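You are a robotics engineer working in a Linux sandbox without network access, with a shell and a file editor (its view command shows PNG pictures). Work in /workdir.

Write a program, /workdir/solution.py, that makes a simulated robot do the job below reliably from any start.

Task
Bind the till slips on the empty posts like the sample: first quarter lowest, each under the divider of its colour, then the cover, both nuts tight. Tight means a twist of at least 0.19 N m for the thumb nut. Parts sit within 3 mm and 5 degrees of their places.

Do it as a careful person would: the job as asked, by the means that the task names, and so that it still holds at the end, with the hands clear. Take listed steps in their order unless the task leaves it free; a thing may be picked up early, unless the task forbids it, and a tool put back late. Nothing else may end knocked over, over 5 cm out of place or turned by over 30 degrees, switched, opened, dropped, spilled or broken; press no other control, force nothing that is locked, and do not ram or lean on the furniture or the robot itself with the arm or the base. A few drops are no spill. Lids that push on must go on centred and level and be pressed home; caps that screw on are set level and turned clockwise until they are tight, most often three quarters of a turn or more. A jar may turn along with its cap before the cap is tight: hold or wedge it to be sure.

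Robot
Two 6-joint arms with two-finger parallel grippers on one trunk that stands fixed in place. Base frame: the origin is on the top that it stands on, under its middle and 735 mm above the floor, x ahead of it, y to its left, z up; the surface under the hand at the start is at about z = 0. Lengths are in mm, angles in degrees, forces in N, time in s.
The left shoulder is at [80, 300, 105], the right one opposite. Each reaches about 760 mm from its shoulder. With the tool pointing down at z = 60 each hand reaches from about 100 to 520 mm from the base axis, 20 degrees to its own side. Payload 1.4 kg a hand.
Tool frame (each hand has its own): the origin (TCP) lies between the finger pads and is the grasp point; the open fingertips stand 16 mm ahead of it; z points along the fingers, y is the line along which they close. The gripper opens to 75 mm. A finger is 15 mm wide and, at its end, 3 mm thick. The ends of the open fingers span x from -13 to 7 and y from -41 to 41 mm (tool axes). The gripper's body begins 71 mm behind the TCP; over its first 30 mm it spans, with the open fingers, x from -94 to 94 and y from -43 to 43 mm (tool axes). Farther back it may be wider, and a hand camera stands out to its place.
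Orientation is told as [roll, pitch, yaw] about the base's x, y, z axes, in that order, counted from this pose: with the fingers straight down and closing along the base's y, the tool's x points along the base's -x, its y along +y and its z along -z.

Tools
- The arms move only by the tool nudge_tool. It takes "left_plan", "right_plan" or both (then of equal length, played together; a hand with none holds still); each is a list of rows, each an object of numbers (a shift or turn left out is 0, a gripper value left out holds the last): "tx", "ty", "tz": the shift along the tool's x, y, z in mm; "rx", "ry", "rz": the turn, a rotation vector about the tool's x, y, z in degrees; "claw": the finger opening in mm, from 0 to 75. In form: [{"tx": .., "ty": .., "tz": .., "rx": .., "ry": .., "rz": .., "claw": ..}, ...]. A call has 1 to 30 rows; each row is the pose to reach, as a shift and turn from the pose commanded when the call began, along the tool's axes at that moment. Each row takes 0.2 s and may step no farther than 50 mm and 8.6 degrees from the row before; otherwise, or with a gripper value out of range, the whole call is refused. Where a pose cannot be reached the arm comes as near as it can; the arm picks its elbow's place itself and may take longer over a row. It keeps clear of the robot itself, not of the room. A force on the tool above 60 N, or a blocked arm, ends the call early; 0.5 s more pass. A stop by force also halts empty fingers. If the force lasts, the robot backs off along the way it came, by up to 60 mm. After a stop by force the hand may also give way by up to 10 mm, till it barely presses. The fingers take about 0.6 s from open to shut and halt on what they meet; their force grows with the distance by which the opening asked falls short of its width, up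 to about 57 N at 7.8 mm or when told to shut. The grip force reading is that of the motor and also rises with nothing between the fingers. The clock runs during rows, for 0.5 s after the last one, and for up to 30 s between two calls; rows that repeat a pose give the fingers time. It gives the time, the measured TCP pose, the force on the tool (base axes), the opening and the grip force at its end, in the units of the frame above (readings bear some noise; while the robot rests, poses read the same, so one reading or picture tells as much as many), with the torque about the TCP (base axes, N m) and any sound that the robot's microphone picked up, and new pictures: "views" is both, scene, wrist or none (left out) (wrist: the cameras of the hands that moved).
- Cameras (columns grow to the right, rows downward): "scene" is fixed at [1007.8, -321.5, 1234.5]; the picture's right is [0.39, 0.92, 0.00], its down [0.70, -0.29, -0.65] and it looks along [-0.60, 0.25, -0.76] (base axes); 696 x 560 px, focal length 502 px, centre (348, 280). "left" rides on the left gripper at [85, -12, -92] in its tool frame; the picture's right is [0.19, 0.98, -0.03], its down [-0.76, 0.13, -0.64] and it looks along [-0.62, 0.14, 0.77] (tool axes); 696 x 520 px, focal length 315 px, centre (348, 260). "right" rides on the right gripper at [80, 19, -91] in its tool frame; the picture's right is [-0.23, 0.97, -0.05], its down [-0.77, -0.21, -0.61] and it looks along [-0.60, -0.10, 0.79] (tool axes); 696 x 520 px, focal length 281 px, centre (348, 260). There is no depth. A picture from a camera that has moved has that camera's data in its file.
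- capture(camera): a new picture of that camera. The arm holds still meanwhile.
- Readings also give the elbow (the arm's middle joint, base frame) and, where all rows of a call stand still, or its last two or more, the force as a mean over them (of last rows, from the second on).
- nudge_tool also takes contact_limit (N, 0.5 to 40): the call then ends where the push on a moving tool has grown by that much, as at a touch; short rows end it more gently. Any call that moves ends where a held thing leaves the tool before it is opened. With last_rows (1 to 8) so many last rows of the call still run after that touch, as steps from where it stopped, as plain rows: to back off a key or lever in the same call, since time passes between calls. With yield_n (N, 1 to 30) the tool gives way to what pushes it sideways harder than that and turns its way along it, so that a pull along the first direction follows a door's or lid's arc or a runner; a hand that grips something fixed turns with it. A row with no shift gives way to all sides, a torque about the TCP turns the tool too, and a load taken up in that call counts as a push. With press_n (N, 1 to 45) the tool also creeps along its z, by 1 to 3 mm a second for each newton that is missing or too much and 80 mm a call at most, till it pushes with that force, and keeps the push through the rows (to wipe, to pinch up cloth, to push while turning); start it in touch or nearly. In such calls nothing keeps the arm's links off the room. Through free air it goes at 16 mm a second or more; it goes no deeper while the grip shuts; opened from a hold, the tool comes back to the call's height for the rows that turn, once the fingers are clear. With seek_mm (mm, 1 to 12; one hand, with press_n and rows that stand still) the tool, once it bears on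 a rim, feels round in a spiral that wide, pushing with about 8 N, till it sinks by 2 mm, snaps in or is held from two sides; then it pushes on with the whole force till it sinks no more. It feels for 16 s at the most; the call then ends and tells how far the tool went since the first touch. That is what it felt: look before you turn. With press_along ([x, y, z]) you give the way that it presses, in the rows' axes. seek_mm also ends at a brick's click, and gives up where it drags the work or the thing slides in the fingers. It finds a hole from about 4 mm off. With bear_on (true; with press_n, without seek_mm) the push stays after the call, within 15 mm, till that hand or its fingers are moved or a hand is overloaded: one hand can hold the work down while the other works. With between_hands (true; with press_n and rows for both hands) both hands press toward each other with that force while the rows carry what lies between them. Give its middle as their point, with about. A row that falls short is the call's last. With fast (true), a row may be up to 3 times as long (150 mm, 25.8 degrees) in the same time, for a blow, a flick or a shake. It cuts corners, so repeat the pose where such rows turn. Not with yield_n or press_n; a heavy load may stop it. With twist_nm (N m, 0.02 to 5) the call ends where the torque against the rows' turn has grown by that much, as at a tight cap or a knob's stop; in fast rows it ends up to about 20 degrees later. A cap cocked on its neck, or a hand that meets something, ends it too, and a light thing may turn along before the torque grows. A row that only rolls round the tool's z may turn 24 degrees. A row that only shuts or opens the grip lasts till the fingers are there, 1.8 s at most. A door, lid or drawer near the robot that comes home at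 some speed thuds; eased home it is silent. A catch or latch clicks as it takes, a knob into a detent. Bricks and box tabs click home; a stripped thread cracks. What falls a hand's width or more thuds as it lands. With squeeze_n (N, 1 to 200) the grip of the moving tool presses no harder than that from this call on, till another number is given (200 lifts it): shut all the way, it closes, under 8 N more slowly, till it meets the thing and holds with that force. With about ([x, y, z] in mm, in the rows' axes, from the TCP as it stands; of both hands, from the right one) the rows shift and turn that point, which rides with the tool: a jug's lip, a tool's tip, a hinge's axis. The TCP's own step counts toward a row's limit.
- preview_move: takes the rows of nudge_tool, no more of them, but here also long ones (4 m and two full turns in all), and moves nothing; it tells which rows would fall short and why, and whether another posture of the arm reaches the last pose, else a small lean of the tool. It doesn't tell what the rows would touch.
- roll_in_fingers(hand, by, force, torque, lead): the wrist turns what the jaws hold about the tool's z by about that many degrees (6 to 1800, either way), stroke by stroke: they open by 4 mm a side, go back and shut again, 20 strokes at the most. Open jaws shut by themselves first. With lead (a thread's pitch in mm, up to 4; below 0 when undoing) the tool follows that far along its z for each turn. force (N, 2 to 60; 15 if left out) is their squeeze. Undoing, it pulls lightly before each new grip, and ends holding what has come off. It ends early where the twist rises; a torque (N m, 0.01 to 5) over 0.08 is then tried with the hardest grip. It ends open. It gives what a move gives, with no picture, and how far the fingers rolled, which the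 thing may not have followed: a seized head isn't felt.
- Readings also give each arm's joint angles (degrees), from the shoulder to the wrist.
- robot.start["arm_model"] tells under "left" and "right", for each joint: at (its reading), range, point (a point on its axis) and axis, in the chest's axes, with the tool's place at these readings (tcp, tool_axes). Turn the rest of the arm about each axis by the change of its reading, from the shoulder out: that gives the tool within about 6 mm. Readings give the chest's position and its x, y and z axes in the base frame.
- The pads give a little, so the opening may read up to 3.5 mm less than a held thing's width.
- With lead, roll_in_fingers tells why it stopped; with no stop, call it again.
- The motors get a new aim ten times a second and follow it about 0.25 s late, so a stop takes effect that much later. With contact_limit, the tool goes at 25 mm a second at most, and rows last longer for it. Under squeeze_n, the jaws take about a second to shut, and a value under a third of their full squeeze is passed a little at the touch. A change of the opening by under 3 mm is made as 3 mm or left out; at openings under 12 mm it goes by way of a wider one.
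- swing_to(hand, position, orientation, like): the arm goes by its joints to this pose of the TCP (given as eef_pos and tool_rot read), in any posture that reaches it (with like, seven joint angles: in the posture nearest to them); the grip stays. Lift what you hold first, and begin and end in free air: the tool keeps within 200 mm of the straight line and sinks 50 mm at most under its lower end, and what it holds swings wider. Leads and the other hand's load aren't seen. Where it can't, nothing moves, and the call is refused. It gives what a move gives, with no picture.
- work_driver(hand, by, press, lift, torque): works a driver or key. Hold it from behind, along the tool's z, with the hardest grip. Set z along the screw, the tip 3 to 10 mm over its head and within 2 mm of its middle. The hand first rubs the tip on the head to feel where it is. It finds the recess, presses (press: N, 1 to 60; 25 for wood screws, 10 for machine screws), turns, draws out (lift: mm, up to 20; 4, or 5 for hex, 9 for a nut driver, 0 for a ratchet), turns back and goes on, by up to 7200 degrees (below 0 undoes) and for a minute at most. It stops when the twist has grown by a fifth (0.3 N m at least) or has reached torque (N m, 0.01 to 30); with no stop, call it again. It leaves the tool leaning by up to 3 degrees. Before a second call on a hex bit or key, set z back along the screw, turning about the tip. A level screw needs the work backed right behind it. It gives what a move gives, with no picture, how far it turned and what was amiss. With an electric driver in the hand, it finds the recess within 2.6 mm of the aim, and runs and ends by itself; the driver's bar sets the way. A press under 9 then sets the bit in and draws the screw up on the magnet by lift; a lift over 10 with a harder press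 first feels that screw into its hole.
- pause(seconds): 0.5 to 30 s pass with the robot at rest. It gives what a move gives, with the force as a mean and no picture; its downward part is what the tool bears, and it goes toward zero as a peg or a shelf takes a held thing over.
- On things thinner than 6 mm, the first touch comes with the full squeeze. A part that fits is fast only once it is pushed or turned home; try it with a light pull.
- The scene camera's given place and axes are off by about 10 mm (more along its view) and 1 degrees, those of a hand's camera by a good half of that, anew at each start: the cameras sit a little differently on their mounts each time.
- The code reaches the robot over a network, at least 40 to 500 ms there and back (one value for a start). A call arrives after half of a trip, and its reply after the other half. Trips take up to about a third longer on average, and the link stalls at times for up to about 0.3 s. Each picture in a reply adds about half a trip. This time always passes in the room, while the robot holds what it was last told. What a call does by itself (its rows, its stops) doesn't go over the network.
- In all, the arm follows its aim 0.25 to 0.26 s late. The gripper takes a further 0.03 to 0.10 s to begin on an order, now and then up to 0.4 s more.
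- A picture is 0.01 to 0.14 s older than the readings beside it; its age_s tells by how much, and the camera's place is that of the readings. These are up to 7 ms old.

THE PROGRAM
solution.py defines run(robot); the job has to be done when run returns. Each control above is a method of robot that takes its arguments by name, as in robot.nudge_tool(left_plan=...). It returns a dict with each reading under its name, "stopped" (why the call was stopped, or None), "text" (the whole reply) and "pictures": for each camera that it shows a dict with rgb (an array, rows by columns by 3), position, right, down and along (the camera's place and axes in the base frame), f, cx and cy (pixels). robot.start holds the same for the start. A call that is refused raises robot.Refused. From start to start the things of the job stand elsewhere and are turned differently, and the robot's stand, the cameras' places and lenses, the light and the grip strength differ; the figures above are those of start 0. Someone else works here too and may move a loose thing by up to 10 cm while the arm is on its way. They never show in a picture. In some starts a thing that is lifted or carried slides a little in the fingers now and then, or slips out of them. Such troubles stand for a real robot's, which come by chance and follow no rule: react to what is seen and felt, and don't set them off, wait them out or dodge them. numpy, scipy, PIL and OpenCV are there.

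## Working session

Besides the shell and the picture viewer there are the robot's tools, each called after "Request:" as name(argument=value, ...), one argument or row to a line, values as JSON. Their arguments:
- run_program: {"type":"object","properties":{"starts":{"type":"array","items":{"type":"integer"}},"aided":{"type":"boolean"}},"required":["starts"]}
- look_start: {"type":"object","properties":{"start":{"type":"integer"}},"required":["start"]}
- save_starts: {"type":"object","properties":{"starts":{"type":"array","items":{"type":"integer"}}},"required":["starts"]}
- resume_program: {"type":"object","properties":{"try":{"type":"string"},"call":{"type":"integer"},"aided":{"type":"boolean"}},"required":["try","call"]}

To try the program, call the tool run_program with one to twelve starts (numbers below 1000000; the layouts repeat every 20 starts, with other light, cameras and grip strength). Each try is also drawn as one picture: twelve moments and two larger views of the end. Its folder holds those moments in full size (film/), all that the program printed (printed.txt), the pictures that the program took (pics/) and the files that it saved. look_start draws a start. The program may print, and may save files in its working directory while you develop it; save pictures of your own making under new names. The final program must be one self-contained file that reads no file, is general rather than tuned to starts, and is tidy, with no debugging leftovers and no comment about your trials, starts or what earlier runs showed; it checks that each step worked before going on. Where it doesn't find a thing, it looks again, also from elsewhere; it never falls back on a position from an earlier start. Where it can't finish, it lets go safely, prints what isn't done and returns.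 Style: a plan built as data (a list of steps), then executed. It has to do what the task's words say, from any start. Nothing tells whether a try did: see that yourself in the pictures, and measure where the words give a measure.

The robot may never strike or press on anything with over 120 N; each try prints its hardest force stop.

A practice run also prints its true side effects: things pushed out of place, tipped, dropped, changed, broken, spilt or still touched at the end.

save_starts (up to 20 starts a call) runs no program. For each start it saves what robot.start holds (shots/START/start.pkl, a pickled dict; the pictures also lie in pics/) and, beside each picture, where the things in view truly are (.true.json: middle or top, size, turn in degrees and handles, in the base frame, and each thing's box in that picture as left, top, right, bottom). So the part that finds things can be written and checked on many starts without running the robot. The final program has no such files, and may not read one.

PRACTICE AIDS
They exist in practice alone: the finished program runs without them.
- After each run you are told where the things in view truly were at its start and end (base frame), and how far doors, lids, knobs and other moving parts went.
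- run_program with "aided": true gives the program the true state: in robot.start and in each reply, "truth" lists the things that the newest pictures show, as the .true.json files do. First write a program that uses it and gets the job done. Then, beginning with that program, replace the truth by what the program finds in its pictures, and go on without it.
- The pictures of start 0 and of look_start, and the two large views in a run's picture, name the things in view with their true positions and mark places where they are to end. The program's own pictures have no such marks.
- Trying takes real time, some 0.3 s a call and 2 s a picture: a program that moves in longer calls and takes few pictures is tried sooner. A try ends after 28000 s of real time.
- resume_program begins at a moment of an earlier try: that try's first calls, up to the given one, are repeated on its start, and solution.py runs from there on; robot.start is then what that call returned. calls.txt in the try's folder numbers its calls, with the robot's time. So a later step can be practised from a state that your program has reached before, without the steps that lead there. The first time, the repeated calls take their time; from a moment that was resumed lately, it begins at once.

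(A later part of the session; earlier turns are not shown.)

```bash
cd /workdir && ls . src dev && cat dev/build.sh && cat src/10_geometry.py src/30_arm.py
```

```text
.:
dev
pics
runs
shots
solution.py
src
start0
v

dev:
__pycache__
build.sh
c_005_start0.pkl
c_005_start4.pkl
c_005_start9.pkl
cal
cal_all.py
kin.py
kin0.py
m_005_start0.pkl
m_005_start4.pkl
m_005_start9.pkl
mont.py
sfm.py
sfm2.py
sfm3.py
sfm4.py
sfm5.py
sol.py
survey_prog.py
t1.py
t10.py
t11.py
t2.py
t3.py
t4.py
t5.py
t_005_start0.pkl
t_005_start4.pkl
t_005_start9.pkl
x1.py
x2.py

src:
10_geometry.py
20_calibration.py
30_arm.py
40_vision.py
50_desk.py
#!/bin/bash
cd /workdir; cat src/*.py > dev/sol.py
if [ "$1" = final ]; then cp dev/sol.py solution.py; elif [ -n "$1" ]; then cat dev/sol.py "$@" > solution.py; fi
"""Binds four bundles of till slips, their dividers and the cover on the posts of a file back and tightens both nuts.

The hands first photograph the desk from several sides; these pictures calibrate the arms and show where things lie.
Then a list of steps is worked off, each of them guided and checked by the hand cameras.
Lengths are in mm and angles in degrees; a pose is a 4 x 4 matrix.
"""
from dataclasses import dataclass
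from itertools import islice, permutations

import cv2
import numpy as np
from scipy import ndimage
from scipy.spatial.transform import Rotation

HANDS = ("left", "right")
inv = np.linalg.inv
norm = np.linalg.norm


class Trouble(Exception):
    """A step did not work out."""


# ---------------------------------------------------------------- geometry

def pose(axes, position):
    matrix = np.zeros(np.broadcast_shapes(np.shape(axes)[:-2], np.shape(position)[:-1]) + (4, 4))
    matrix[..., :3, :3], matrix[..., :3, 3], matrix[..., 3, 3] = axes, position, 1
    return matrix


def rotation(vector):
    vector = np.asarray(vector, float)
    return Rotation.from_rotvec(vector.reshape(-1, 3), degrees=True).as_matrix().reshape(vector.shape + (3,))


def motion(six):
    """The pose that shifts by the first three numbers and turns by the rotation vector in the last three."""
    six = np.asarray(six, float)
    return pose(rotation(six[..., 3:]), six[..., :3])


def six_of(matrix):
    vector = Rotation.from_matrix(matrix[..., :3, :3].reshape(-1, 3, 3)).as_rotvec(degrees=True)
    return np.concatenate([matrix[..., :3, 3], vector.reshape(matrix.shape[:-2] + (3,))], -1)


def shift(x=0.0, y=0.0, z=0.0):
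    return pose(np.eye(3), np.stack(np.broadcast_arrays(x, y, z), -1))


def turn(x=0.0, y=0.0, z=0.0):
    return pose(rotation(np.stack(np.broadcast_arrays(x, y, z), -1)), np.zeros(3))


def apply(matrix, points):
    """Points (n, 3) moved by one pose or by each of several."""
    return np.asarray(points, float) @ np.swapaxes(matrix[..., :3, :3], -1, -2) + matrix[..., None, :3, 3]


def unit(vectors):
    return vectors / np.maximum(norm(vectors, axis=-1, keepdims=True), 1e-9)


def yaw_of(matrix):
    return np.degrees(np.arctan2(matrix[..., 1, 0], matrix[..., 0, 0]))


def tilt_of(matrix):
    return np.degrees(np.arccos(np.clip(matrix[..., 2, 2], -1, 1)))


def upright(matrix):
    return pose(turn(z=yaw_of(matrix))[..., :3, :3], matrix[..., :3, 3])


def grid(*axes):
    """All combinations of the given values, one per row."""
    return np.stack(np.meshgrid(*axes, indexing="ij"), -1).reshape(-1, len(axes)).astype(float)


# ---------------------------------------------------------------- kinematics

# The left arm at the joint angles SQUARE, as robot.start["arm_model"] describes it; the right arm is its mirror image.
SQUARE = np.array([0, 0, 90, 90, 90, 0.0])
JOINT_POINTS = np.array([[60, 300, 105], [80, 300, 105], [80, 300, 369],
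                         [325, 300, 429], [325, 300, 355], [325, 300, 355.0]])
JOINT_AXES = np.array([[0, 0, -1], [0, 1, 0], [0, 1, 0], [0, 1, 0], [1, 0, 0], [0, 0, 1.0]])
JOINT_LOW = np.array([-148, -88, 2, -88, 2, -118.0])
JOINT_HIGH = np.array([173, 118, 175, 88, 178, 118.0])
TOOL_DOWN = np.diag([-1, 1, -1, 1.0])
TOOL_AT_SQUARE = shift(281, 300, 188.7) @ TOOL_DOWN
MIRROR = {"left": np.eye(4), "right": np.diag([1, -1, 1, 1.0])}
HAND_MASS_CENTRE = [[-35, 0, -110]]
JOINT_SAG = np.array([0, 1.35, 0.4, 5.2, 7.6, 0]) / 1000     # unread bend per mm of the hand's lever
BASE_PLAY = 0.09                                             # unread lag of the first joint


def chain(joints):
    """The tool pose of the left arm, and the points and axes of its joints."""
    frame, points, axes = np.eye(4), [], []
    for k, (point, axis) in enumerate(zip(JOINT_POINTS, JOINT_AXES)):
        spin = rotation(axis * (joints[..., k, None] - SQUARE[k]))
        frame = frame @ pose(spin, point - spin @ point)
        points.append(frame[..., :3, :3] @ point + frame[..., :3, 3])
        axes.append(frame[..., :3, :3] @ axis)
    return frame @ TOOL_AT_SQUARE, np.stack(points, -2), np.stack(axes, -2)


def forward(hand, joints):
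    return MIRROR[hand] @ chain(np.asarray(joints, float))[0] @ MIRROR[hand]


def sag(joints):
    tool, points, axes = chain(joints)
    return JOINT_SAG * np.sum(np.cross(apply(tool, HAND_MASS_CENTRE) - points, [0, 0, -1]) * axes, -1)


def inverse(hand, tool):
    """Joint angles for tool poses; NaN where the arm is too short."""
    tool = MIRROR[hand] @ tool @ MIRROR[hand]
    wrist = apply(tool @ inv(TOOL_AT_SQUARE), JOINT_POINTS[5:])[..., 0, :] - JOINT_POINTS[0]
    heading = np.arctan2(wrist[..., 1], wrist[..., 0])
    cos, sin = np.cos(heading)[..., None], np.sin(heading)[..., None]
    outward = tool[..., 0, :3] * cos + tool[..., 1, :3] * sin
    sideways = tool[..., 1, :3] * cos - tool[..., 0, :3] * sin
    lean = np.arctan2(outward[..., 2], -tool[..., 2, 2])
    offset, upper, fore, short, _ = norm(np.diff(JOINT_POINTS, axis=0), axis=1)
    out = np.hypot(wrist[..., 0], wrist[..., 1]) - offset - short * np.sin(lean)
    up = wrist[..., 2] + short * np.cos(lean)
    with np.errstate(invalid="ignore"):
        bend = np.arccos((out ** 2 + up ** 2 - upper ** 2 - fore ** 2) / (2 * upper * fore))
    shoulder = np.arctan2(out, up) - np.arctan2(fore * np.sin(bend), upper + fore * np.cos(bend))
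    forearm = JOINT_POINTS[3] - JOINT_POINTS[2]
    elbow = bend - np.arctan2(forearm[0], forearm[2])
    return SQUARE + np.degrees(np.stack([-heading, shoulder, elbow, -lean - shoulder - elbow,
                                         np.arcsin(np.clip(sideways[..., 2], -1, 1)),
                                         np.arctan2(-sideways[..., 0], sideways[..., 1])], -1))


def joint_room(joints):
    """How far the nearest joint is from its end; negative where the pose is out of reach."""
    return np.nan_to_num(np.minimum(joints - JOINT_LOW, JOINT_HIGH - joints).min(-1), nan=-99.0)


# ---------------------------------------------------------------- the arms

ROW_KEYS = ("tx", "ty", "tz", "rx", "ry", "rz")
OPEN = 75.0
RAISED = np.array([0, 5, 75, 80, 90, 0.0])
PARKED = np.array([-45, -30, 100, 80, 90, 0.0])
SURVEY = np.array([[37, 3, 88, 83, 120, -98], [2, -13, 117, 73, 138, -109], [-21, 19, 74, 83, 123, -107],
                   [-10, 10, 96, 81, 131, -70], [6, -13, 98, 80, 76, 59], [-41, 12, 68, 84, 61, 109],
                   [-43, 13, 92, 79, 40, 103], [34, 9, 70, 81, 81, 105], [16, 32, 69, 81, 49, 84],
                   [10, 12, 89, 82, 38, 26.0]])


class Arm:
    """One arm. Its poses are true ones: the calibrated errors are taken out of the readings."""

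    def __init__(self, robot, hand):
        self.robot, self.hand = robot, hand
        self.errors, self.drift, self.joints = np.zeros(len(ERROR_SIZES)), 0.0, None
        self.read(robot.start)
        self.mount = inv(forward(hand, self.joints)) @ Shot.stated_pose(robot.start["pictures"][hand])
        self.aim = forward(hand, self.joints)

    def read(self, reply):
        axes = Rotation.from_euler("xyz", reply[self.hand + "_tool_rot"], degrees=True).as_matrix()
        joints = inverse(self.hand, pose(axes, reply[self.hand + "_eef_pos"]) @ TOOL_DOWN)
        if self.joints is not None:
            self.drift = float(np.clip(self.drift + (joints[0] - self.joints[0]) / BASE_PLAY, -1, 1))
        self.joints, self.opening, self.reply = joints, reply[self.hand + "_grip_width"], reply
        return reply

    @property
    def tool(self):
        return tool_pose(self.hand, self.errors, self.joints - BASE_PLAY * self.drift * (np.arange(6) == 0))

    def joints_for(self, tool):
        """The joint readings at which the tool truly has this pose."""
        bent = inverse(self.hand, inv(arm_seat(self.hand, self.errors)) @ tool) - self.errors[:6]
        known = np.nan_to_num(bent)
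        return bent - sag(known - sag(known))

    def follow(self, path, claw=None, look=False, **options):
        """Plays a list of joint readings as rows."""
        aims = forward(self.hand, path)
        for first in range(0, len(aims), 30):
            rows = [dict(zip(ROW_KEYS, map(float, six))) for six in six_of(inv(self.aim) @ aims[first:first + 30])]
            if claw is not None:
                rows[0]["claw"] = float(claw)
            views = "wrist" if look and first + 30 >= len(aims) else "none"
            reply = self.read(self.robot.nudge_tool(**{self.hand + "_plan": rows}, views=views, **options))
            self.aim = aims[first:first + 30][-1]
            if reply["stopped"]:
                self.aim = forward(self.hand, self.joints)
                break
        return reply

    def shot(self):
        picture = self.reply["pictures"].get(self.hand) or self.robot.capture(camera=self.hand)["pictures"][self.hand]
        return Shot(self.hand, picture, self.mount, self.opening, self.drift, self.errors)

    def joint_path(self, start, goal):
        for count in range(2, 200):
            path = np.linspace(start, goal, count)
            tools = forward(self.hand, path)
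            steps = six_of(inv(tools[:-1]) @ tools[1:])
            if norm(steps[:, :3], axis=1).max() < 40 and norm(steps[:, 3:], axis=1).max() < 7.5:
                return path[1:]

    def swing(self, goal, **options):
        path = self.joint_path(self.joints, goal)
        return self.follow(np.vstack([path, path[-1]]), **options)

    def line(self, goal, stride=20.0, **options):
        six = six_of(inv(self.tool) @ goal)
        count = int(max(norm(six[:3]) / stride, norm(six[3:]) / stride * 5)) + 1
        path = self.joints_for(self.tool @ motion(six * np.linspace(0, 1, count + 1)[1:, None]))
        if joint_room(path).min() < 0:
            raise Trouble("out of reach")
        return self.follow(path, **options)
```

```bash
cd /workdir && cat src/20_calibration.py
```

```text
# ---------------------------------------------------------------- pictures and calibration

# What is unknown about an arm, with its usual size: joint offsets, the camera's seat, the arm's seat on the desk.
ERROR_SIZES = np.array([1.5, 0.6, 0.6, 1.5, 1.5, 2] + [4, 4, 9, 0.4, 0.4, 0.25] + [2, 2, 2, 0.3, 0.3, 0.01])
POSE_NOISE = np.array([0.3, 0.3, 0.3, 0.06, 0.06, 0.06])
DESK = np.array([[70, -620], [700, 780.0]])                  # the area in which things are looked for

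FINGER = np.array([[5.5, 0, 16], [5.5, 3, 16], [-7, 0, 16], [-7, 3, 16], [-20, 18, -25], [6, 0, -61], [6, 27, -61],
                   [-52, 29, -60], [-56, 0, -60], [10, 0, -76], [6, 27, -76], [-56, 0, -76]])      # y counts from its inner face
PALM = grid([-90, 0], [-60, 60], [-62, -100])


def tool_pose(hand, errors, joints):
    """Where the tool truly is when the joints read so."""
    joints = np.asarray(joints, float)
    return arm_seat(hand, errors) @ forward(hand, joints + errors[..., :6] + sag(joints))


def arm_foot(hand):
    return shift(*apply(MIRROR[hand], JOINT_POINTS[:1])[0])


def arm_seat(hand, errors):
    return arm_foot(hand) @ motion(errors[..., 12:]) @ inv(arm_foot(hand))


def reseated(hand, errors, change):
    """The same errors for a base frame in which everything is moved by the change."""
    return np.r_[errors[:12], six_of(inv(arm_foot(hand)) @ change @ arm_seat(hand, errors) @ arm_foot(hand))]


class Shot:
    """A picture of a hand camera with the readings that belong to it."""

    def __init__(self, hand, picture, mount, opening, drift, errors):
        self.hand, self.rgb, self.mount, self.opening = hand, np.ascontiguousarray(picture["rgb"]), mount, opening
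        self.lens = np.array([[picture["f"], 0, picture["cx"] - 0.5], [0, picture["f"], picture["cy"] - 0.5], [0, 0, 1]])
        self.joints = inverse(hand, self.stated_pose(picture) @ inv(mount))
        self.joints[0] -= BASE_PLAY * drift
        self.place(errors)

    @staticmethod
    def stated_pose(picture):
        axes = np.stack([picture["right"], picture["down"], picture["along"]], 1)
        return pose(Rotation.from_matrix(axes).as_matrix(), picture["position"])

    def camera_for(self, errors, noise):
        return tool_pose(self.hand, errors, self.joints) @ self.mount @ motion(errors[..., 6:12]) @ motion(noise)

    def place(self, errors, noise=np.zeros(6)):
        """Sets the true camera and tool poses, and the mask of what the hand itself leaves in view."""
        self.camera = self.camera_for(errors, noise)
        self.tool = self.camera @ inv(self.mount @ motion(errors[6:12]))
        fingers = [(FINGER + [0, self.opening / 2, 0]) * [1, side, 1] for side in (-1, 1)]
        self.clear = ~self.cover([apply(self.tool, solid) for solid in fingers + [PALM]], 4)

    def project(self, points):
        local = (np.asarray(points, float) - self.camera[:3, 3]) @ self.camera[:3, :3]
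        return local[..., :2] / np.maximum(local[..., 2:], 5) * self.lens[0, 0] + self.lens[:2, 2]

    def rays(self, pixels):
        """Directions of pixels in the camera's own axes."""
        return unit(np.c_[(pixels - self.lens[:2, 2]) / self.lens[0, 0], np.ones(len(pixels))])

    def cover(self, solids, margin):
        """Mask of the pixels on which convex solids appear."""
        mask = np.zeros(self.rgb.shape[:2], np.uint8)
        for solid in solids:
            cv2.fillConvexPoly(mask, cv2.convexHull(np.round(self.project(solid)).astype(np.int32)), 1)
        return cv2.dilate(mask, disc(margin)) > 0

    def shows(self, pixels, mask=None):
        mask = self.clear if mask is None else mask
        limit = np.array(mask.shape[::-1]) - 4
        kept = np.clip(np.round(pixels), 3, limit).astype(int)
        return (np.abs(kept - pixels).max(-1) < 1) & mask[kept[..., 1], kept[..., 0]]

    def top_view(self, plane, corner, step, shape, mask=None):
        """The picture redrawn on a plane (rows along its x, columns along its y), and how well each cell is seen."""
        cells = plane @ np.array([[0, step, corner[0]], [step, 0, corner[1]], [0, 0, 0], [0, 0, 1]])
        warp = self.lens @ inv(self.camera)[:3] @ cells
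        size, flags = tuple(int(n) for n in shape[::-1]), cv2.INTER_LINEAR | cv2.WARP_INVERSE_MAP
        image = cv2.warpPerspective(self.rgb, warp, size, flags=flags)
        seen = cv2.warpPerspective((self.clear if mask is None else mask).astype(np.float32), warp, size, flags=flags)
        rows, columns = np.ogrid[:size[1], :size[0]]
        eye = apply(inv(plane), self.camera[None, :3, 3])[0]
        far = (rows * step + corner[0] - eye[0]) ** 2 + (columns * step + corner[1] - eye[1]) ** 2 + eye[2] ** 2
        ahead = warp[2, 0] * columns + warp[2, 1] * rows + warp[2, 2] > 0
        return image, ((seen > 0.99) & ahead) * np.float32(eye[2] ** 2 / far)


def disc(radius):
    return cv2.getStructuringElement(cv2.MORPH_ELLIPSE, (2 * int(radius) + 1,) * 2)


def desk_features(shot, step=0.7):
    """SIFT features of the picture redrawn from above: places on the desk, descriptors and camera rays."""
    image, quality = shot.top_view(np.eye(4), DESK[0], step, (DESK[1] - DESK[0]) / step)
    mask = cv2.erode((quality > 0.2).astype(np.uint8), disc(4))
    left, top, width, height = cv2.boundingRect(mask)
    window = np.s_[top:top + height, left:left + width]
    grey = cv2.normalize(cv2.cvtColor(image[window], cv2.COLOR_RGB2GRAY), None, 0, 255, cv2.NORM_MINMAX)
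    keys, descriptors = cv2.SIFT_create(1200, contrastThreshold=0.02).detectAndCompute(grey, mask[window])
    small = [k for k, key in enumerate(keys) if key.size * step < 10]
    if len(small) < 10:
        return None
    places = (np.array([keys[k].pt for k in small]) + [left, top])[:, ::-1] * step + DESK[0]
    return places, descriptors[small], shot.rays(shot.project(np.c_[places, np.zeros(len(places))]))


def match_features(shots):
    """For every feature that two pictures share: the two pictures' numbers and the two rays."""
    features = [(k, found) for k, found in enumerate(map(desk_features, shots)) if found]
    numbers, rays = [], []
    for n, (i, first) in enumerate(features):
        for j, second in features[:n]:
            pairs = np.array([(a.queryIdx, a.trainIdx) for a, b in cv2.BFMatcher().knnMatch(first[1], second[1], k=2)
                              if a.distance < 0.78 * b.distance], int).reshape(-1, 2)
            pairs = pairs[norm(first[0][pairs[:, 0]] - second[0][pairs[:, 1]], axis=1) < 90]
            pairs = pairs[np.unique(np.round(second[0][pairs[:, 1]]), axis=0, return_index=True)[1]]
            if len(pairs) < 10:
                continue
            agree = cv2.estimateAffine2D(first[0][pairs[:, 0]], second[0][pairs[:, 1]], ransacReprojThreshold=7)[1]
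            pairs = pairs[agree.ravel() > 0]
            if len(pairs) >= 10:
                numbers += [(i, j)] * len(pairs)
                rays.append(np.stack([first[2][pairs[:, 0]], second[2][pairs[:, 1]]], 1))
    if len(numbers) < 300:
        raise Trouble("the pictures show too little to calibrate the arms")
    return np.array(numbers), np.concatenate(rays)


def ray_misses(cameras, rays):
    """For pairs of rays: by how many pixels they miss each other, and the height at which they meet."""
    ways, eyes = np.einsum("nkij,nkj->nki", cameras[..., :3, :3], rays), cameras[..., :3, 3]
    base = eyes[:, 1] - eyes[:, 0]
    miss = 310 * np.sum(base * np.cross(ways[:, 0], ways[:, 1]), 1) / norm(np.cross(base[:, None], ways), axis=(1, 2))
    slants = ways / ways[..., 2:]
    on_desk, parallax = eyes - slants * eyes[..., 2:], slants[:, 1] - slants[:, 0]
    height = np.sum((on_desk[:, 0] - on_desk[:, 1]) * parallax, 1) / (np.sum(parallax ** 2, 1) + 0.05)
    return np.stack([miss, height], 1)


def calibrate(shots):
    """The arms' errors that make the rays of shared features meet. Places the shots accordingly."""
    numbers, rays = match_features(shots)
    sizes = np.concatenate([ERROR_SIZES] * 2 + [POSE_NOISE] * len(shots))
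    own = [np.r_[18 * HANDS.index(shot.hand) + np.arange(18), 36 + 6 * k + np.arange(6)] for k, shot in enumerate(shots)]
    values, small = np.zeros(len(sizes)), 1e-3
    for tolerance in (30, 20, 10, 5, 3, 2, 1.5, 1, 1, 0.7, 0.7, 0.7):
        trials = [values[columns] + np.vstack([np.zeros(24), small * np.eye(24)]) for columns in own]
        cameras = np.array([shot.camera_for(trial[:, :18], trial[:, 18:]) for shot, trial in zip(shots, trials)])
        camera_slopes = six_of(inv(cameras[:, :1]) @ cameras[:, 1:]) / small
        pairs = cameras[:, 0][numbers]
        misses = ray_misses(pairs, rays)
        slopes = np.zeros((len(misses), 2, len(values)))
        for side in (0, 1):
            nudges = motion(small * np.eye(6)[:, None] * (np.arange(2) == side)[:, None])
            change = np.stack([ray_misses(pairs @ nudge, rays) - misses for nudge in nudges], -1) / small
            for k, columns in enumerate(own):
                rows = np.flatnonzero(numbers[:, side] == k)
                slopes[np.ix_(rows, [0, 1], columns)] += change[rows] @ camera_slopes[k].T
        scale = np.array([tolerance, 15 if tolerance > 4 else 1e4])
        weights = 1 / scale / np.sqrt(1 + (misses / scale) ** 2)
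        system = (slopes * weights[..., None]).reshape(-1, len(values))
        values -= np.linalg.solve(system.T @ system + np.diag(sizes ** -2.0),
                                  system.T @ (misses * weights).ravel() + values / sizes ** 2)
    if np.median(np.abs(misses[:, 0])) > 0.7:
        raise Trouble("the pictures do not agree on where the cameras are")
    errors = {hand: reseated(hand, row, shift(z=9 - np.median(misses[:, 1])))
              for hand, row in zip(HANDS, values[:36].reshape(2, 18))}
    for shot, columns in zip(shots, own):
        shot.place(errors[shot.hand], values[columns[18:]])
    return errors
```

```bash
cd /workdir && cat src/40_vision.py
```

```text
# ---------------------------------------------------------------- the parts and how they are recognised

# Tints as (log red/green, log blue/green) with the desk pad as neutral, and how widely they scatter.
TINTS = {"yellow": (0.03, -0.65, 0.03), "green": (-0.5, -0.45, 0.03), "blue": (-0.42, 0.42, 0.03),
         "pink": (0.17, 0.04, 0.04), "red": (0.63, -0.02, 0.04), "brown": (0.3, -0.6, 0.06),
         "pale": (-0.06, -0.04, 0.07), "cream": (0.0, -0.28, 0.04), "pad": (0.0, 0.0, 0.06)}
SLIP_TINTS = {"yellow": (0.0, -0.25), "green": (-0.10, -0.15), "blue": (-0.09, 0.05), "pink": (0.10, 0.01)}
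SIZES = {"bundle": (148, 58, 9), "divider": (148, 58, 3), "cover": (151.7, 57.7, 3), "back": (155.5, 63.4, 5.1),
         "sample": (151.7, 57.7, 58.2), "nut": (22, 22, 13)}
LEANS = {"bundle": 4, "divider": 8, "cover": 8, "back": 0.01, "sample": 0.01, "nut": 1}      # how far they may tilt
HOLES = np.array([[-40, 18, 0], [40, 18, 0.0]])
HOLE_RADIUS, NUT_HOLE_RADIUS, POST_RADIUS = 3.2, 2.7, 2.5
POST_HEIGHT = 62.0                                           # above the back's top face
TAB, TAB_PITCH = np.array([13.0, 13.5]), 14.5
LABEL, LABEL_MIDDLE = np.array([100.8, 30.8]), (0, -10)


@dataclass(eq=False)
class Part:
    """A thing of the job. Its pose is the middle of its top face, x along the print and y toward the holes."""
    name: str
    kind: str
    colour: str
    tab: float = None
    scale: float = 1.0
    pose: np.ndarray = None
    tint: np.ndarray = None

    @property
    def size(self):
        return np.array(SIZES[self.kind]) * self.scale

    @property
    def box(self):
        length, width, thickness = self.size
        tab = 0 if self.tab is None else TAB[0] * self.scale
        return np.array([[-length / 2, -width / 2, -thickness], [length / 2 + tab, width / 2, 0]])

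    def outline(self):
        """Short pieces of the top face's edges: middle (3), outward normal (3) and length, which is 0 at holes."""
        half = np.array(SIZES[self.kind][:2]) / 2
        if self.kind == "nut":
            return np.vstack([circle([0, 0, 0], half[0], 1, 20), circle([0, 0, 0], NUT_HOLE_RADIUS, -1, 8)])
        pieces = rectangle((0, 0), half, 1)
        if self.tab is not None:
            pieces = [piece for piece in pieces if piece[3] < 1 or abs(piece[1] - self.tab) > TAB[1] / 2]
            pieces += [piece for piece in rectangle((half[0] + TAB[0] / 2, self.tab), TAB / 2, 1) if piece[4]]
        if self.kind in ("cover", "sample"):
            pieces += rectangle(LABEL_MIDDLE, LABEL / 2, -1)
        if self.kind in ("bundle", "divider", "cover"):
            pieces += [circle(hole, HOLE_RADIUS, -1, 10) for hole in HOLES]
        return np.vstack(pieces)


def rectangle(middle, half, outward):
    pieces = []
    for normal in np.array([[1, 0], [0, 1], [-1, 0], [0, -1]]):
        length = 2 * abs(half @ normal[::-1]) - 4
        count = int(length / 9)
        for along in ((np.arange(count) + 0.5) / count - 0.5) * length:
            pieces.append([*(middle + half * normal + along * normal[::-1]), 0, *(outward * normal), 0, length / count])
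    return pieces


def circle(middle, radius, outward, count):
    ways = rotation(grid([0], [0], np.arange(count) * 360 / count))[:, :, 0]
    return np.c_[middle + radius * ways, outward * ways, np.full(count, 2.0 * (outward > 0))]


def tint(rgb):
    logs = np.log(np.asarray(rgb, np.float32) + 2)
    return logs[..., [0, 2]] - logs[..., 1:2]


def tint_gap(tints, wanted, spread):
    """Squared distance between tints, lenient about how strong they are."""
    strength = norm(wanted)
    way = wanted / strength if strength else np.array([1.0, 0])
    along, across = (tints - wanted) @ way, (tints - wanted) @ (way[::-1] * [1, -1])
    return (along / (spread + 0.25 * strength)) ** 2 + (across / (spread + 0.1 * strength)) ** 2


def colour_shares(rgb, shot, palette):
    """For each pixel, how likely it is to be of each colour of the palette."""
    dusk = np.clip(0.55 * np.percentile(shot.rgb[::8, ::8].max(-1), 95), 100, 140)
    tints, bright = tint(rgb) - shot.neutral, np.clip((rgb.max(-1) - dusk) / 40 + 0.5, 0.001, 0.999)
    shades = dict.fromkeys(("pale", "pink", "cream", "table"), bright)
    shades.update(pad=1 - bright, red=np.clip((0.8 * dusk - rgb[..., 1]) / 40 + 0.5, 0.001, 1))
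    odds = []
    for name, (*wanted, spread) in palette.items():
        odds.append(shades.get(name, 1) * (1 + tint_gap(tints, np.array(wanted), spread) / 8) ** -5
                    / (spread + 0.25 * norm(wanted)) / (spread + 0.1 * norm(wanted)))
    return np.stack(odds, -1) / np.sum(odds, 0)[..., None]


def pixel_values(image, pixels):
    flat = pixels.reshape(len(pixels), -1, 2).astype(np.float32)
    return cv2.remap(image, flat, None, cv2.INTER_CUBIC, borderMode=cv2.BORDER_REPLICATE).reshape(
        pixels.shape[:-1] + (3,)).astype(float)


def behind(eye, points, solids):
    """Which points are hidden from the eye by solids, each given as a pose and a box."""
    hidden = np.zeros(len(points), bool)
    for frame, box in solids:
        start, ends = apply(inv(frame), [eye]), apply(inv(frame), points)
        cuts = (box[:, None] + np.array([[[-2, -2, 0]], [[2, 2, 0]]]) - start) / (ends - start + 1e-9)
        enter, leave = cuts.min(0).max(1), cuts.max(0).min(1)
        hidden |= (enter < leave) & (leave > 0) & (enter < 1 - 2.5 / norm(ends - start, axis=1))
    return hidden


def in_view(shot, points, solids):
    return shot.shows(shot.project(points)) & ~behind(shot.camera[:3, 3], points, solids)


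def face_values(shot, frame, spots, solids):
    """Colours at those spots of a face that the shot shows."""
    points = apply(frame, spots)
    return pixel_values(shot.rgb, shot.project(points))[in_view(shot, points, solids)]


def face_colour(part, frame, shot, solids):
    pieces = part.outline()
    values = face_values(shot, frame, (pieces[:, :3] - 3 * pieces[:, 3:6]) * part.scale, solids)
    if len(values) < 8:
        return None
    likeness = (1 + tint_gap(tint(values) - shot.neutral, part.tint, 0.12) / 4) ** -3
    if part.colour != "red":
        likeness *= np.minimum(values.max(1) / 170, 1) ** 3
    return np.median(values[likeness >= 0.5 * np.percentile(likeness, 80)], 0)


def edge_offsets(shot, points, normals, spans, colour, reach):
    """Looks across pieces of an outline for the edge of a face. Gives pixel normals, offsets and how clear they are."""
    middles = shot.project(points)
    along = shot.project(points + unit(spans)) - middles
    across = unit(along)[:, ::-1] * [1, -1]
    zoom = np.sum((shot.project(points + normals) - middles) * across, 1)
    across, limit = across * np.sign(zoom)[:, None], np.clip(np.abs(zoom) * reach, 1.5, 30)[:, None]
    offsets = np.arange(-limit.max() - 6, limit.max() + 2, 0.5)
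    rows = np.linspace(-0.5, 0.5, 5)[:, None, None] * (along * norm(spans, axis=1, keepdims=True))[:, None, None]
    profile = pixel_values(shot.rgb, middles[:, None, None] + rows + offsets[:, None] * across[:, None, None]).mean(1)
    light = colour.max() / 2.2 * (profile / colour.max()) ** 2.2
    change = norm(ndimage.gaussian_filter1d(light, 1.3, axis=1, order=1), axis=2)
    strength = change ** 2 / (change ** 2 + (0.8 + norm(colour) / 110) ** 2)
    inside = np.roll(profile, 4, 1)
    unlike = tint_gap(tint(inside) - shot.neutral, tint(colour) - shot.neutral, 0.07)
    unlike += (np.log(norm(inside + 1, axis=2) / norm(colour)) / 0.3) ** 2
    earlier = np.roll(ndimage.maximum_filter1d(change, 5, axis=1), 7, 1)
    before, after = np.roll(change, 1, 1), np.roll(change, -1, 1)
    clearness = strength / (1 + unlike / 4) ** 2 / (1 + (2.5 * earlier / np.minimum(change + 0.1, 20)) ** 2)
    clearness *= (change >= before) & (change > after) & (np.abs(offsets) <= limit)
    best = np.arange(len(points)), np.argmax(clearness / (1 + (offsets / limit) ** 2), 1)
    fine = 0.25 * (before - after)[best] / np.minimum((before + after - 2 * change)[best], -1e-6)
    return across, offsets[best[1]] + np.clip(fine, -0.3, 0.3), clearness[best], np.abs(zoom)


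@dataclass
class Match:
    """A part's outline fitted to pictures."""
    pose: np.ndarray
    scale: float
    tint: np.ndarray
    seen: np.ndarray                                         # for each piece of the outline: in how many shots
    found: np.ndarray                                        # and in how many of them an edge lies there

    def share(self, pieces=np.s_[:]):
        return self.found[pieces].sum() / max(self.seen[pieces].sum(), 1)

    def suits(self, part):
        if part.colour == "red":
            return self.tint[0] > 0.37
        return tint_gap(self.tint, part.tint, 0.07 if part.kind == "divider" else 0.15) < 6

    @property
    def score(self):
        return np.mean((1.5 * self.found - 0.5 * self.seen) / np.maximum(self.seen, 1))


def fit(part, frame, shots, solids, freedom, reaches):
    """Moves the part's outline onto its edges in the shots. Freedom: the likely shift, turn and growth in percent."""
    pieces, values, small = part.outline(), np.zeros(7), 1e-3
    spans = np.cross([0, 0, 1], pieces[:, 3:6]) * np.maximum(pieces[:, 6:], 1)

    def placed(trial):
        return apply(frame @ motion(trial[:6]), pieces[:, :3] * part.scale * (1 + trial[6] / 100))

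    for reach in reaches:
        now = frame @ motion(values[:6])
        trials = np.array([placed(values + step) for step in np.vstack([np.zeros(7), small * np.eye(7)])])
        normals, table, tints = pieces[:, 3:6] @ now[:3, :3].T, [np.zeros((0, 11))], [(*part.tint, 1e-6)]
        for shot in shots:
            colour, seen = face_colour(part, now, shot, solids), np.flatnonzero(in_view(shot, trials[0], solids))
            if colour is not None and len(seen):
                across, *measures = edge_offsets(shot, trials[0, seen], normals[seen], spans[seen] @ now[:3, :3].T, colour,
                                                 np.where(pieces[seen, 6] > 0, reach, min(reach, 3)))
                pixels = shot.project(trials[:, seen])
                tints.append((*(tint(colour) - shot.neutral), len(seen) * (0.1 if colour.max() > 250 else 1)))
                table.append(np.column_stack([np.sum((pixels[1:] - pixels[0]) * across, 2).T / small, *measures, seen]))
        slopes, (offsets, clearness, zoom, numbers) = np.vstack(table)[:, :7], np.vstack(table)[:, 7:].T
        step, stiffness = np.zeros(7), np.array(freedom, float) ** -2
        for slack in (1, 0.5, 0.25, 0.15, 0.15):
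            tolerance = np.maximum(zoom * reach * slack, 0.4)
            weights = clearness / tolerance ** 2 / (1 + ((offsets - slopes @ step) / tolerance) ** 2 / 3) ** 2
            step = np.linalg.solve(slopes.T @ (slopes * weights[:, None]) + np.diag(stiffness),
                                   slopes.T @ (weights * offsets) - stiffness * values)
        values += step
    found = (np.abs(offsets - slopes @ step) < np.maximum(0.8, 0.4 * zoom)) & (clearness > 0.15)
    counts = [np.bincount(numbers.astype(int), weights, len(pieces)) for weights in (None, found)]
    fit.last = numbers, (offsets - slopes @ step) / zoom, clearness, zoom   #DEV
    mean_tint = np.average(np.array(tints)[:, :2], 0, np.array(tints)[:, 2])
    return Match(frame @ motion(values[:6]), part.scale * (1 + values[6] / 100), mean_tint, *counts)


def directions(layers, softness):
    """Where a picture has edges: the cosine and sine of twice their angle, fading for faint ones."""
    down, right = (cv2.Sobel(np.float32(layers), -1, k, 1 - k).reshape(*layers.shape[:2], -1) / 8 for k in (0, 1))
    return np.stack([np.sum(down ** 2 - right ** 2, 2), np.sum(2 * down * right, 2)]) / (
        np.sum(down ** 2 + right ** 2, 2) + softness ** 2)


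def marks(image):
    """Splits a top view at 1 mm a pixel into its plain colours and its print, holes and edges."""
    smooth = cv2.GaussianBlur(image, (0, 0), 0.7)
    plain = cv2.morphologyEx(smooth, cv2.MORPH_CLOSE, disc(2))
    ink = cv2.blur(np.float32((image[..., 1] < 0.85 * plain[..., 1]) & (plain[..., 1] > 120)), (25, 25))
    level = np.float32(smooth.max(2))
    holes = 1 - cv2.blur(level, (4, 4)) / (cv2.erode(level, disc(6) - np.pad(disc(5), 1)) + 1)
    return plain, np.stack([np.minimum(ink / 0.03, 1), cv2.dilate(np.clip(4 * holes - 0.6, 0, 1), disc(4)),
                            *directions(smooth, 8)], -1)


class TopView:
    """The desk seen from above, as shares of a palette's colours and as marks."""
    STEP = 2.0

    def __init__(self, shots, palette, area, height, solids):
        self.corner, self.height = np.array(area[0], float), height
        names, shape = [*palette, "print", "holes", "cosine", "sine"], ((area[1] - area[0]) / self.STEP).astype(int)
        sums, total = np.zeros((*shape, len(names)), np.float32), np.full(shape, 1e-9, np.float32)
        for shot in shots:
            mask = shot.clear & ~shot.cover([apply(frame, grid(*box.T)) for frame, box in solids], 1)
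            image, quality = shot.top_view(shift(z=height), self.corner, self.STEP / 2, 2 * shape, mask)
            seen = quality[::2, ::2] > 0.15
            plain, signs, quality = (layer[::2, ::2][seen] for layer in (*marks(image), quality))
            weights = quality ** 5 * np.where(plain.max(-1) > 252, 0.3, 1)
            sums[seen] += np.c_[colour_shares(plain, shot, palette), signs] * weights[:, None]
            total[seen] += weights
        self.layers = dict(zip(names, np.moveaxis(sums / total[..., None], -1, 0)))

    def of(self, *names):
        return sum(self.layers[name] for name in names)

    def at(self, layer, points):
        return ndimage.map_coordinates(layer, np.moveaxis(points[..., :2] - self.corner, -1, 0) / self.STEP, order=1)

    def evidence(self, part):
        """What speaks for the part at each cell, and what against; parts that may lie on it do neither."""
        ink = self.of("print")
        if part.kind == "bundle":
            return self.of("pale", "pink") * (1 + ink) / 2 + self.of("cream", "table") * ink, self.of("pad", "brown")
        if part.kind == "nut":
            return self.of("brown") + 0.7 * self.of("yellow"), 1 - self.of("brown", "yellow")
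        return self.of(part.colour) * (1 - 0.5 * ink * (part.colour == "pink")), self.of("pad", "table", "cream", "brown")

    def candidates(self, part):
        """The poses at which the part's shape fits its colour, the best first."""
        own, against = self.evidence(part)
        half = part.size[:2] / 2
        span = np.arange(-int(norm(half) / self.STEP) - 6, int(norm(half) / self.STEP) + 7) * self.STEP
        yaws, scores = [0] if part.kind == "nut" else np.arange(0, 180, 5), []
        for yaw in yaws:
            local = apply(turn(z=-yaw), grid(span, span, [0]))[:, :2].reshape(len(span), -1, 2)
            out = norm(local, axis=2) - half[0] if part.kind == "nut" else (np.abs(local) - half).max(2)
            body, rim = out < 0, np.abs(out) < 4
            terms = [(own - against, body / body.sum()), (own, (np.abs(out - 7) < 5) / -body.sum()),
                     *zip((self.of("cosine"), self.of("sine")), directions(out, 0.1) * rim * 2 / rim.sum())]
            holes = np.round(apply(turn(z=yaw), HOLES * part.scale * (part.kind != "nut"))[:, :2] / self.STEP).astype(int)
            pierced = np.max([sum(np.roll(self.of("holes"), way * hole, (0, 1)) for hole in holes) for way in (-1, 1)], 0)
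            plain, *shaped = (cv2.filter2D(layer, -1, np.float32(kernel), borderType=cv2.BORDER_CONSTANT)
                              for layer, kernel in terms)
            scores.append(np.clip(4 * plain, 0, 1) * (plain + sum(shaped) + 0.25 * pierced))
        best, turns = np.max(scores, 0), np.argmax(scores, 0)
        while best.max() > 0:
            cell = np.unravel_index(best.argmax(), best.shape)
            frame = shift(*(self.corner + np.array(cell) * self.STEP), self.height) @ turn(z=yaws[turns[cell]])
            corners = (apply(frame, grid(*part.box.T))[:, :2] - self.corner)[:, ::-1] / self.STEP
            cv2.fillConvexPoly(best, cv2.convexHull(np.round(corners).astype(np.int32)), 0)
            yield frame


def best_shots(shots, frame, half, count=5):
    """The shots that look most steeply on a place."""
    spots = apply(frame, grid([-half[0], 0, half[0]], [-half[1], half[1]], [0]))
    worth = [np.mean(shot.shows(shot.project(spots)) * unit(shot.camera[:3, 3] - spots)[:, 2] ** 3) for shot in shots]
    return [shots[k] for k in np.argsort(worth)[::-1][:count] if worth[k] > 0.25 * max(worth)]


def label_contrast(part, frame, shots, solids):
    """How much lighter than the red around the holes a board is where the label or the lettering belongs."""
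    ratios = []
    for shot in shots:
        label, plain = (face_values(shot, frame, grid(np.arange(-45, 46, 2), rows, [0]) * part.scale, solids)
                        for rows in (np.arange(-20, -3, 2), np.arange(10, 25, 2)))
        if min(len(label), len(plain)) > 40:
            ratios.append(np.mean(label[:, 1] > 2 * np.percentile(plain[:, 1], 30)))
    return np.median(ratios) if ratios else 0.0


def locate(part, start, shots, solids, growth=0.01):
    """Fits the part to the shots from a rough pose that may be the wrong way round."""
    views, lean = best_shots(shots, start, part.size / 2), LEANS[part.kind]
    reaches = (5, 3, 2, 1) if part.kind == "nut" else (10, 7, 5, 3)
    rough = fit(part, start, views, solids, (15, 15, 10, lean, lean, 8, growth), reaches).pose
    ways = [fit(part, rough @ turn(z=flip), views, solids, (4, 4, 4, lean / 2, lean / 2, 3, growth), reaches[1:] + (1.5, 1))
            for flip in (0, 180)]
    if part.kind == "back":
        return max(ways, key=lambda match: label_contrast(part, match.pose, views, solids))
    return max(ways, key=lambda match: match.score)
```

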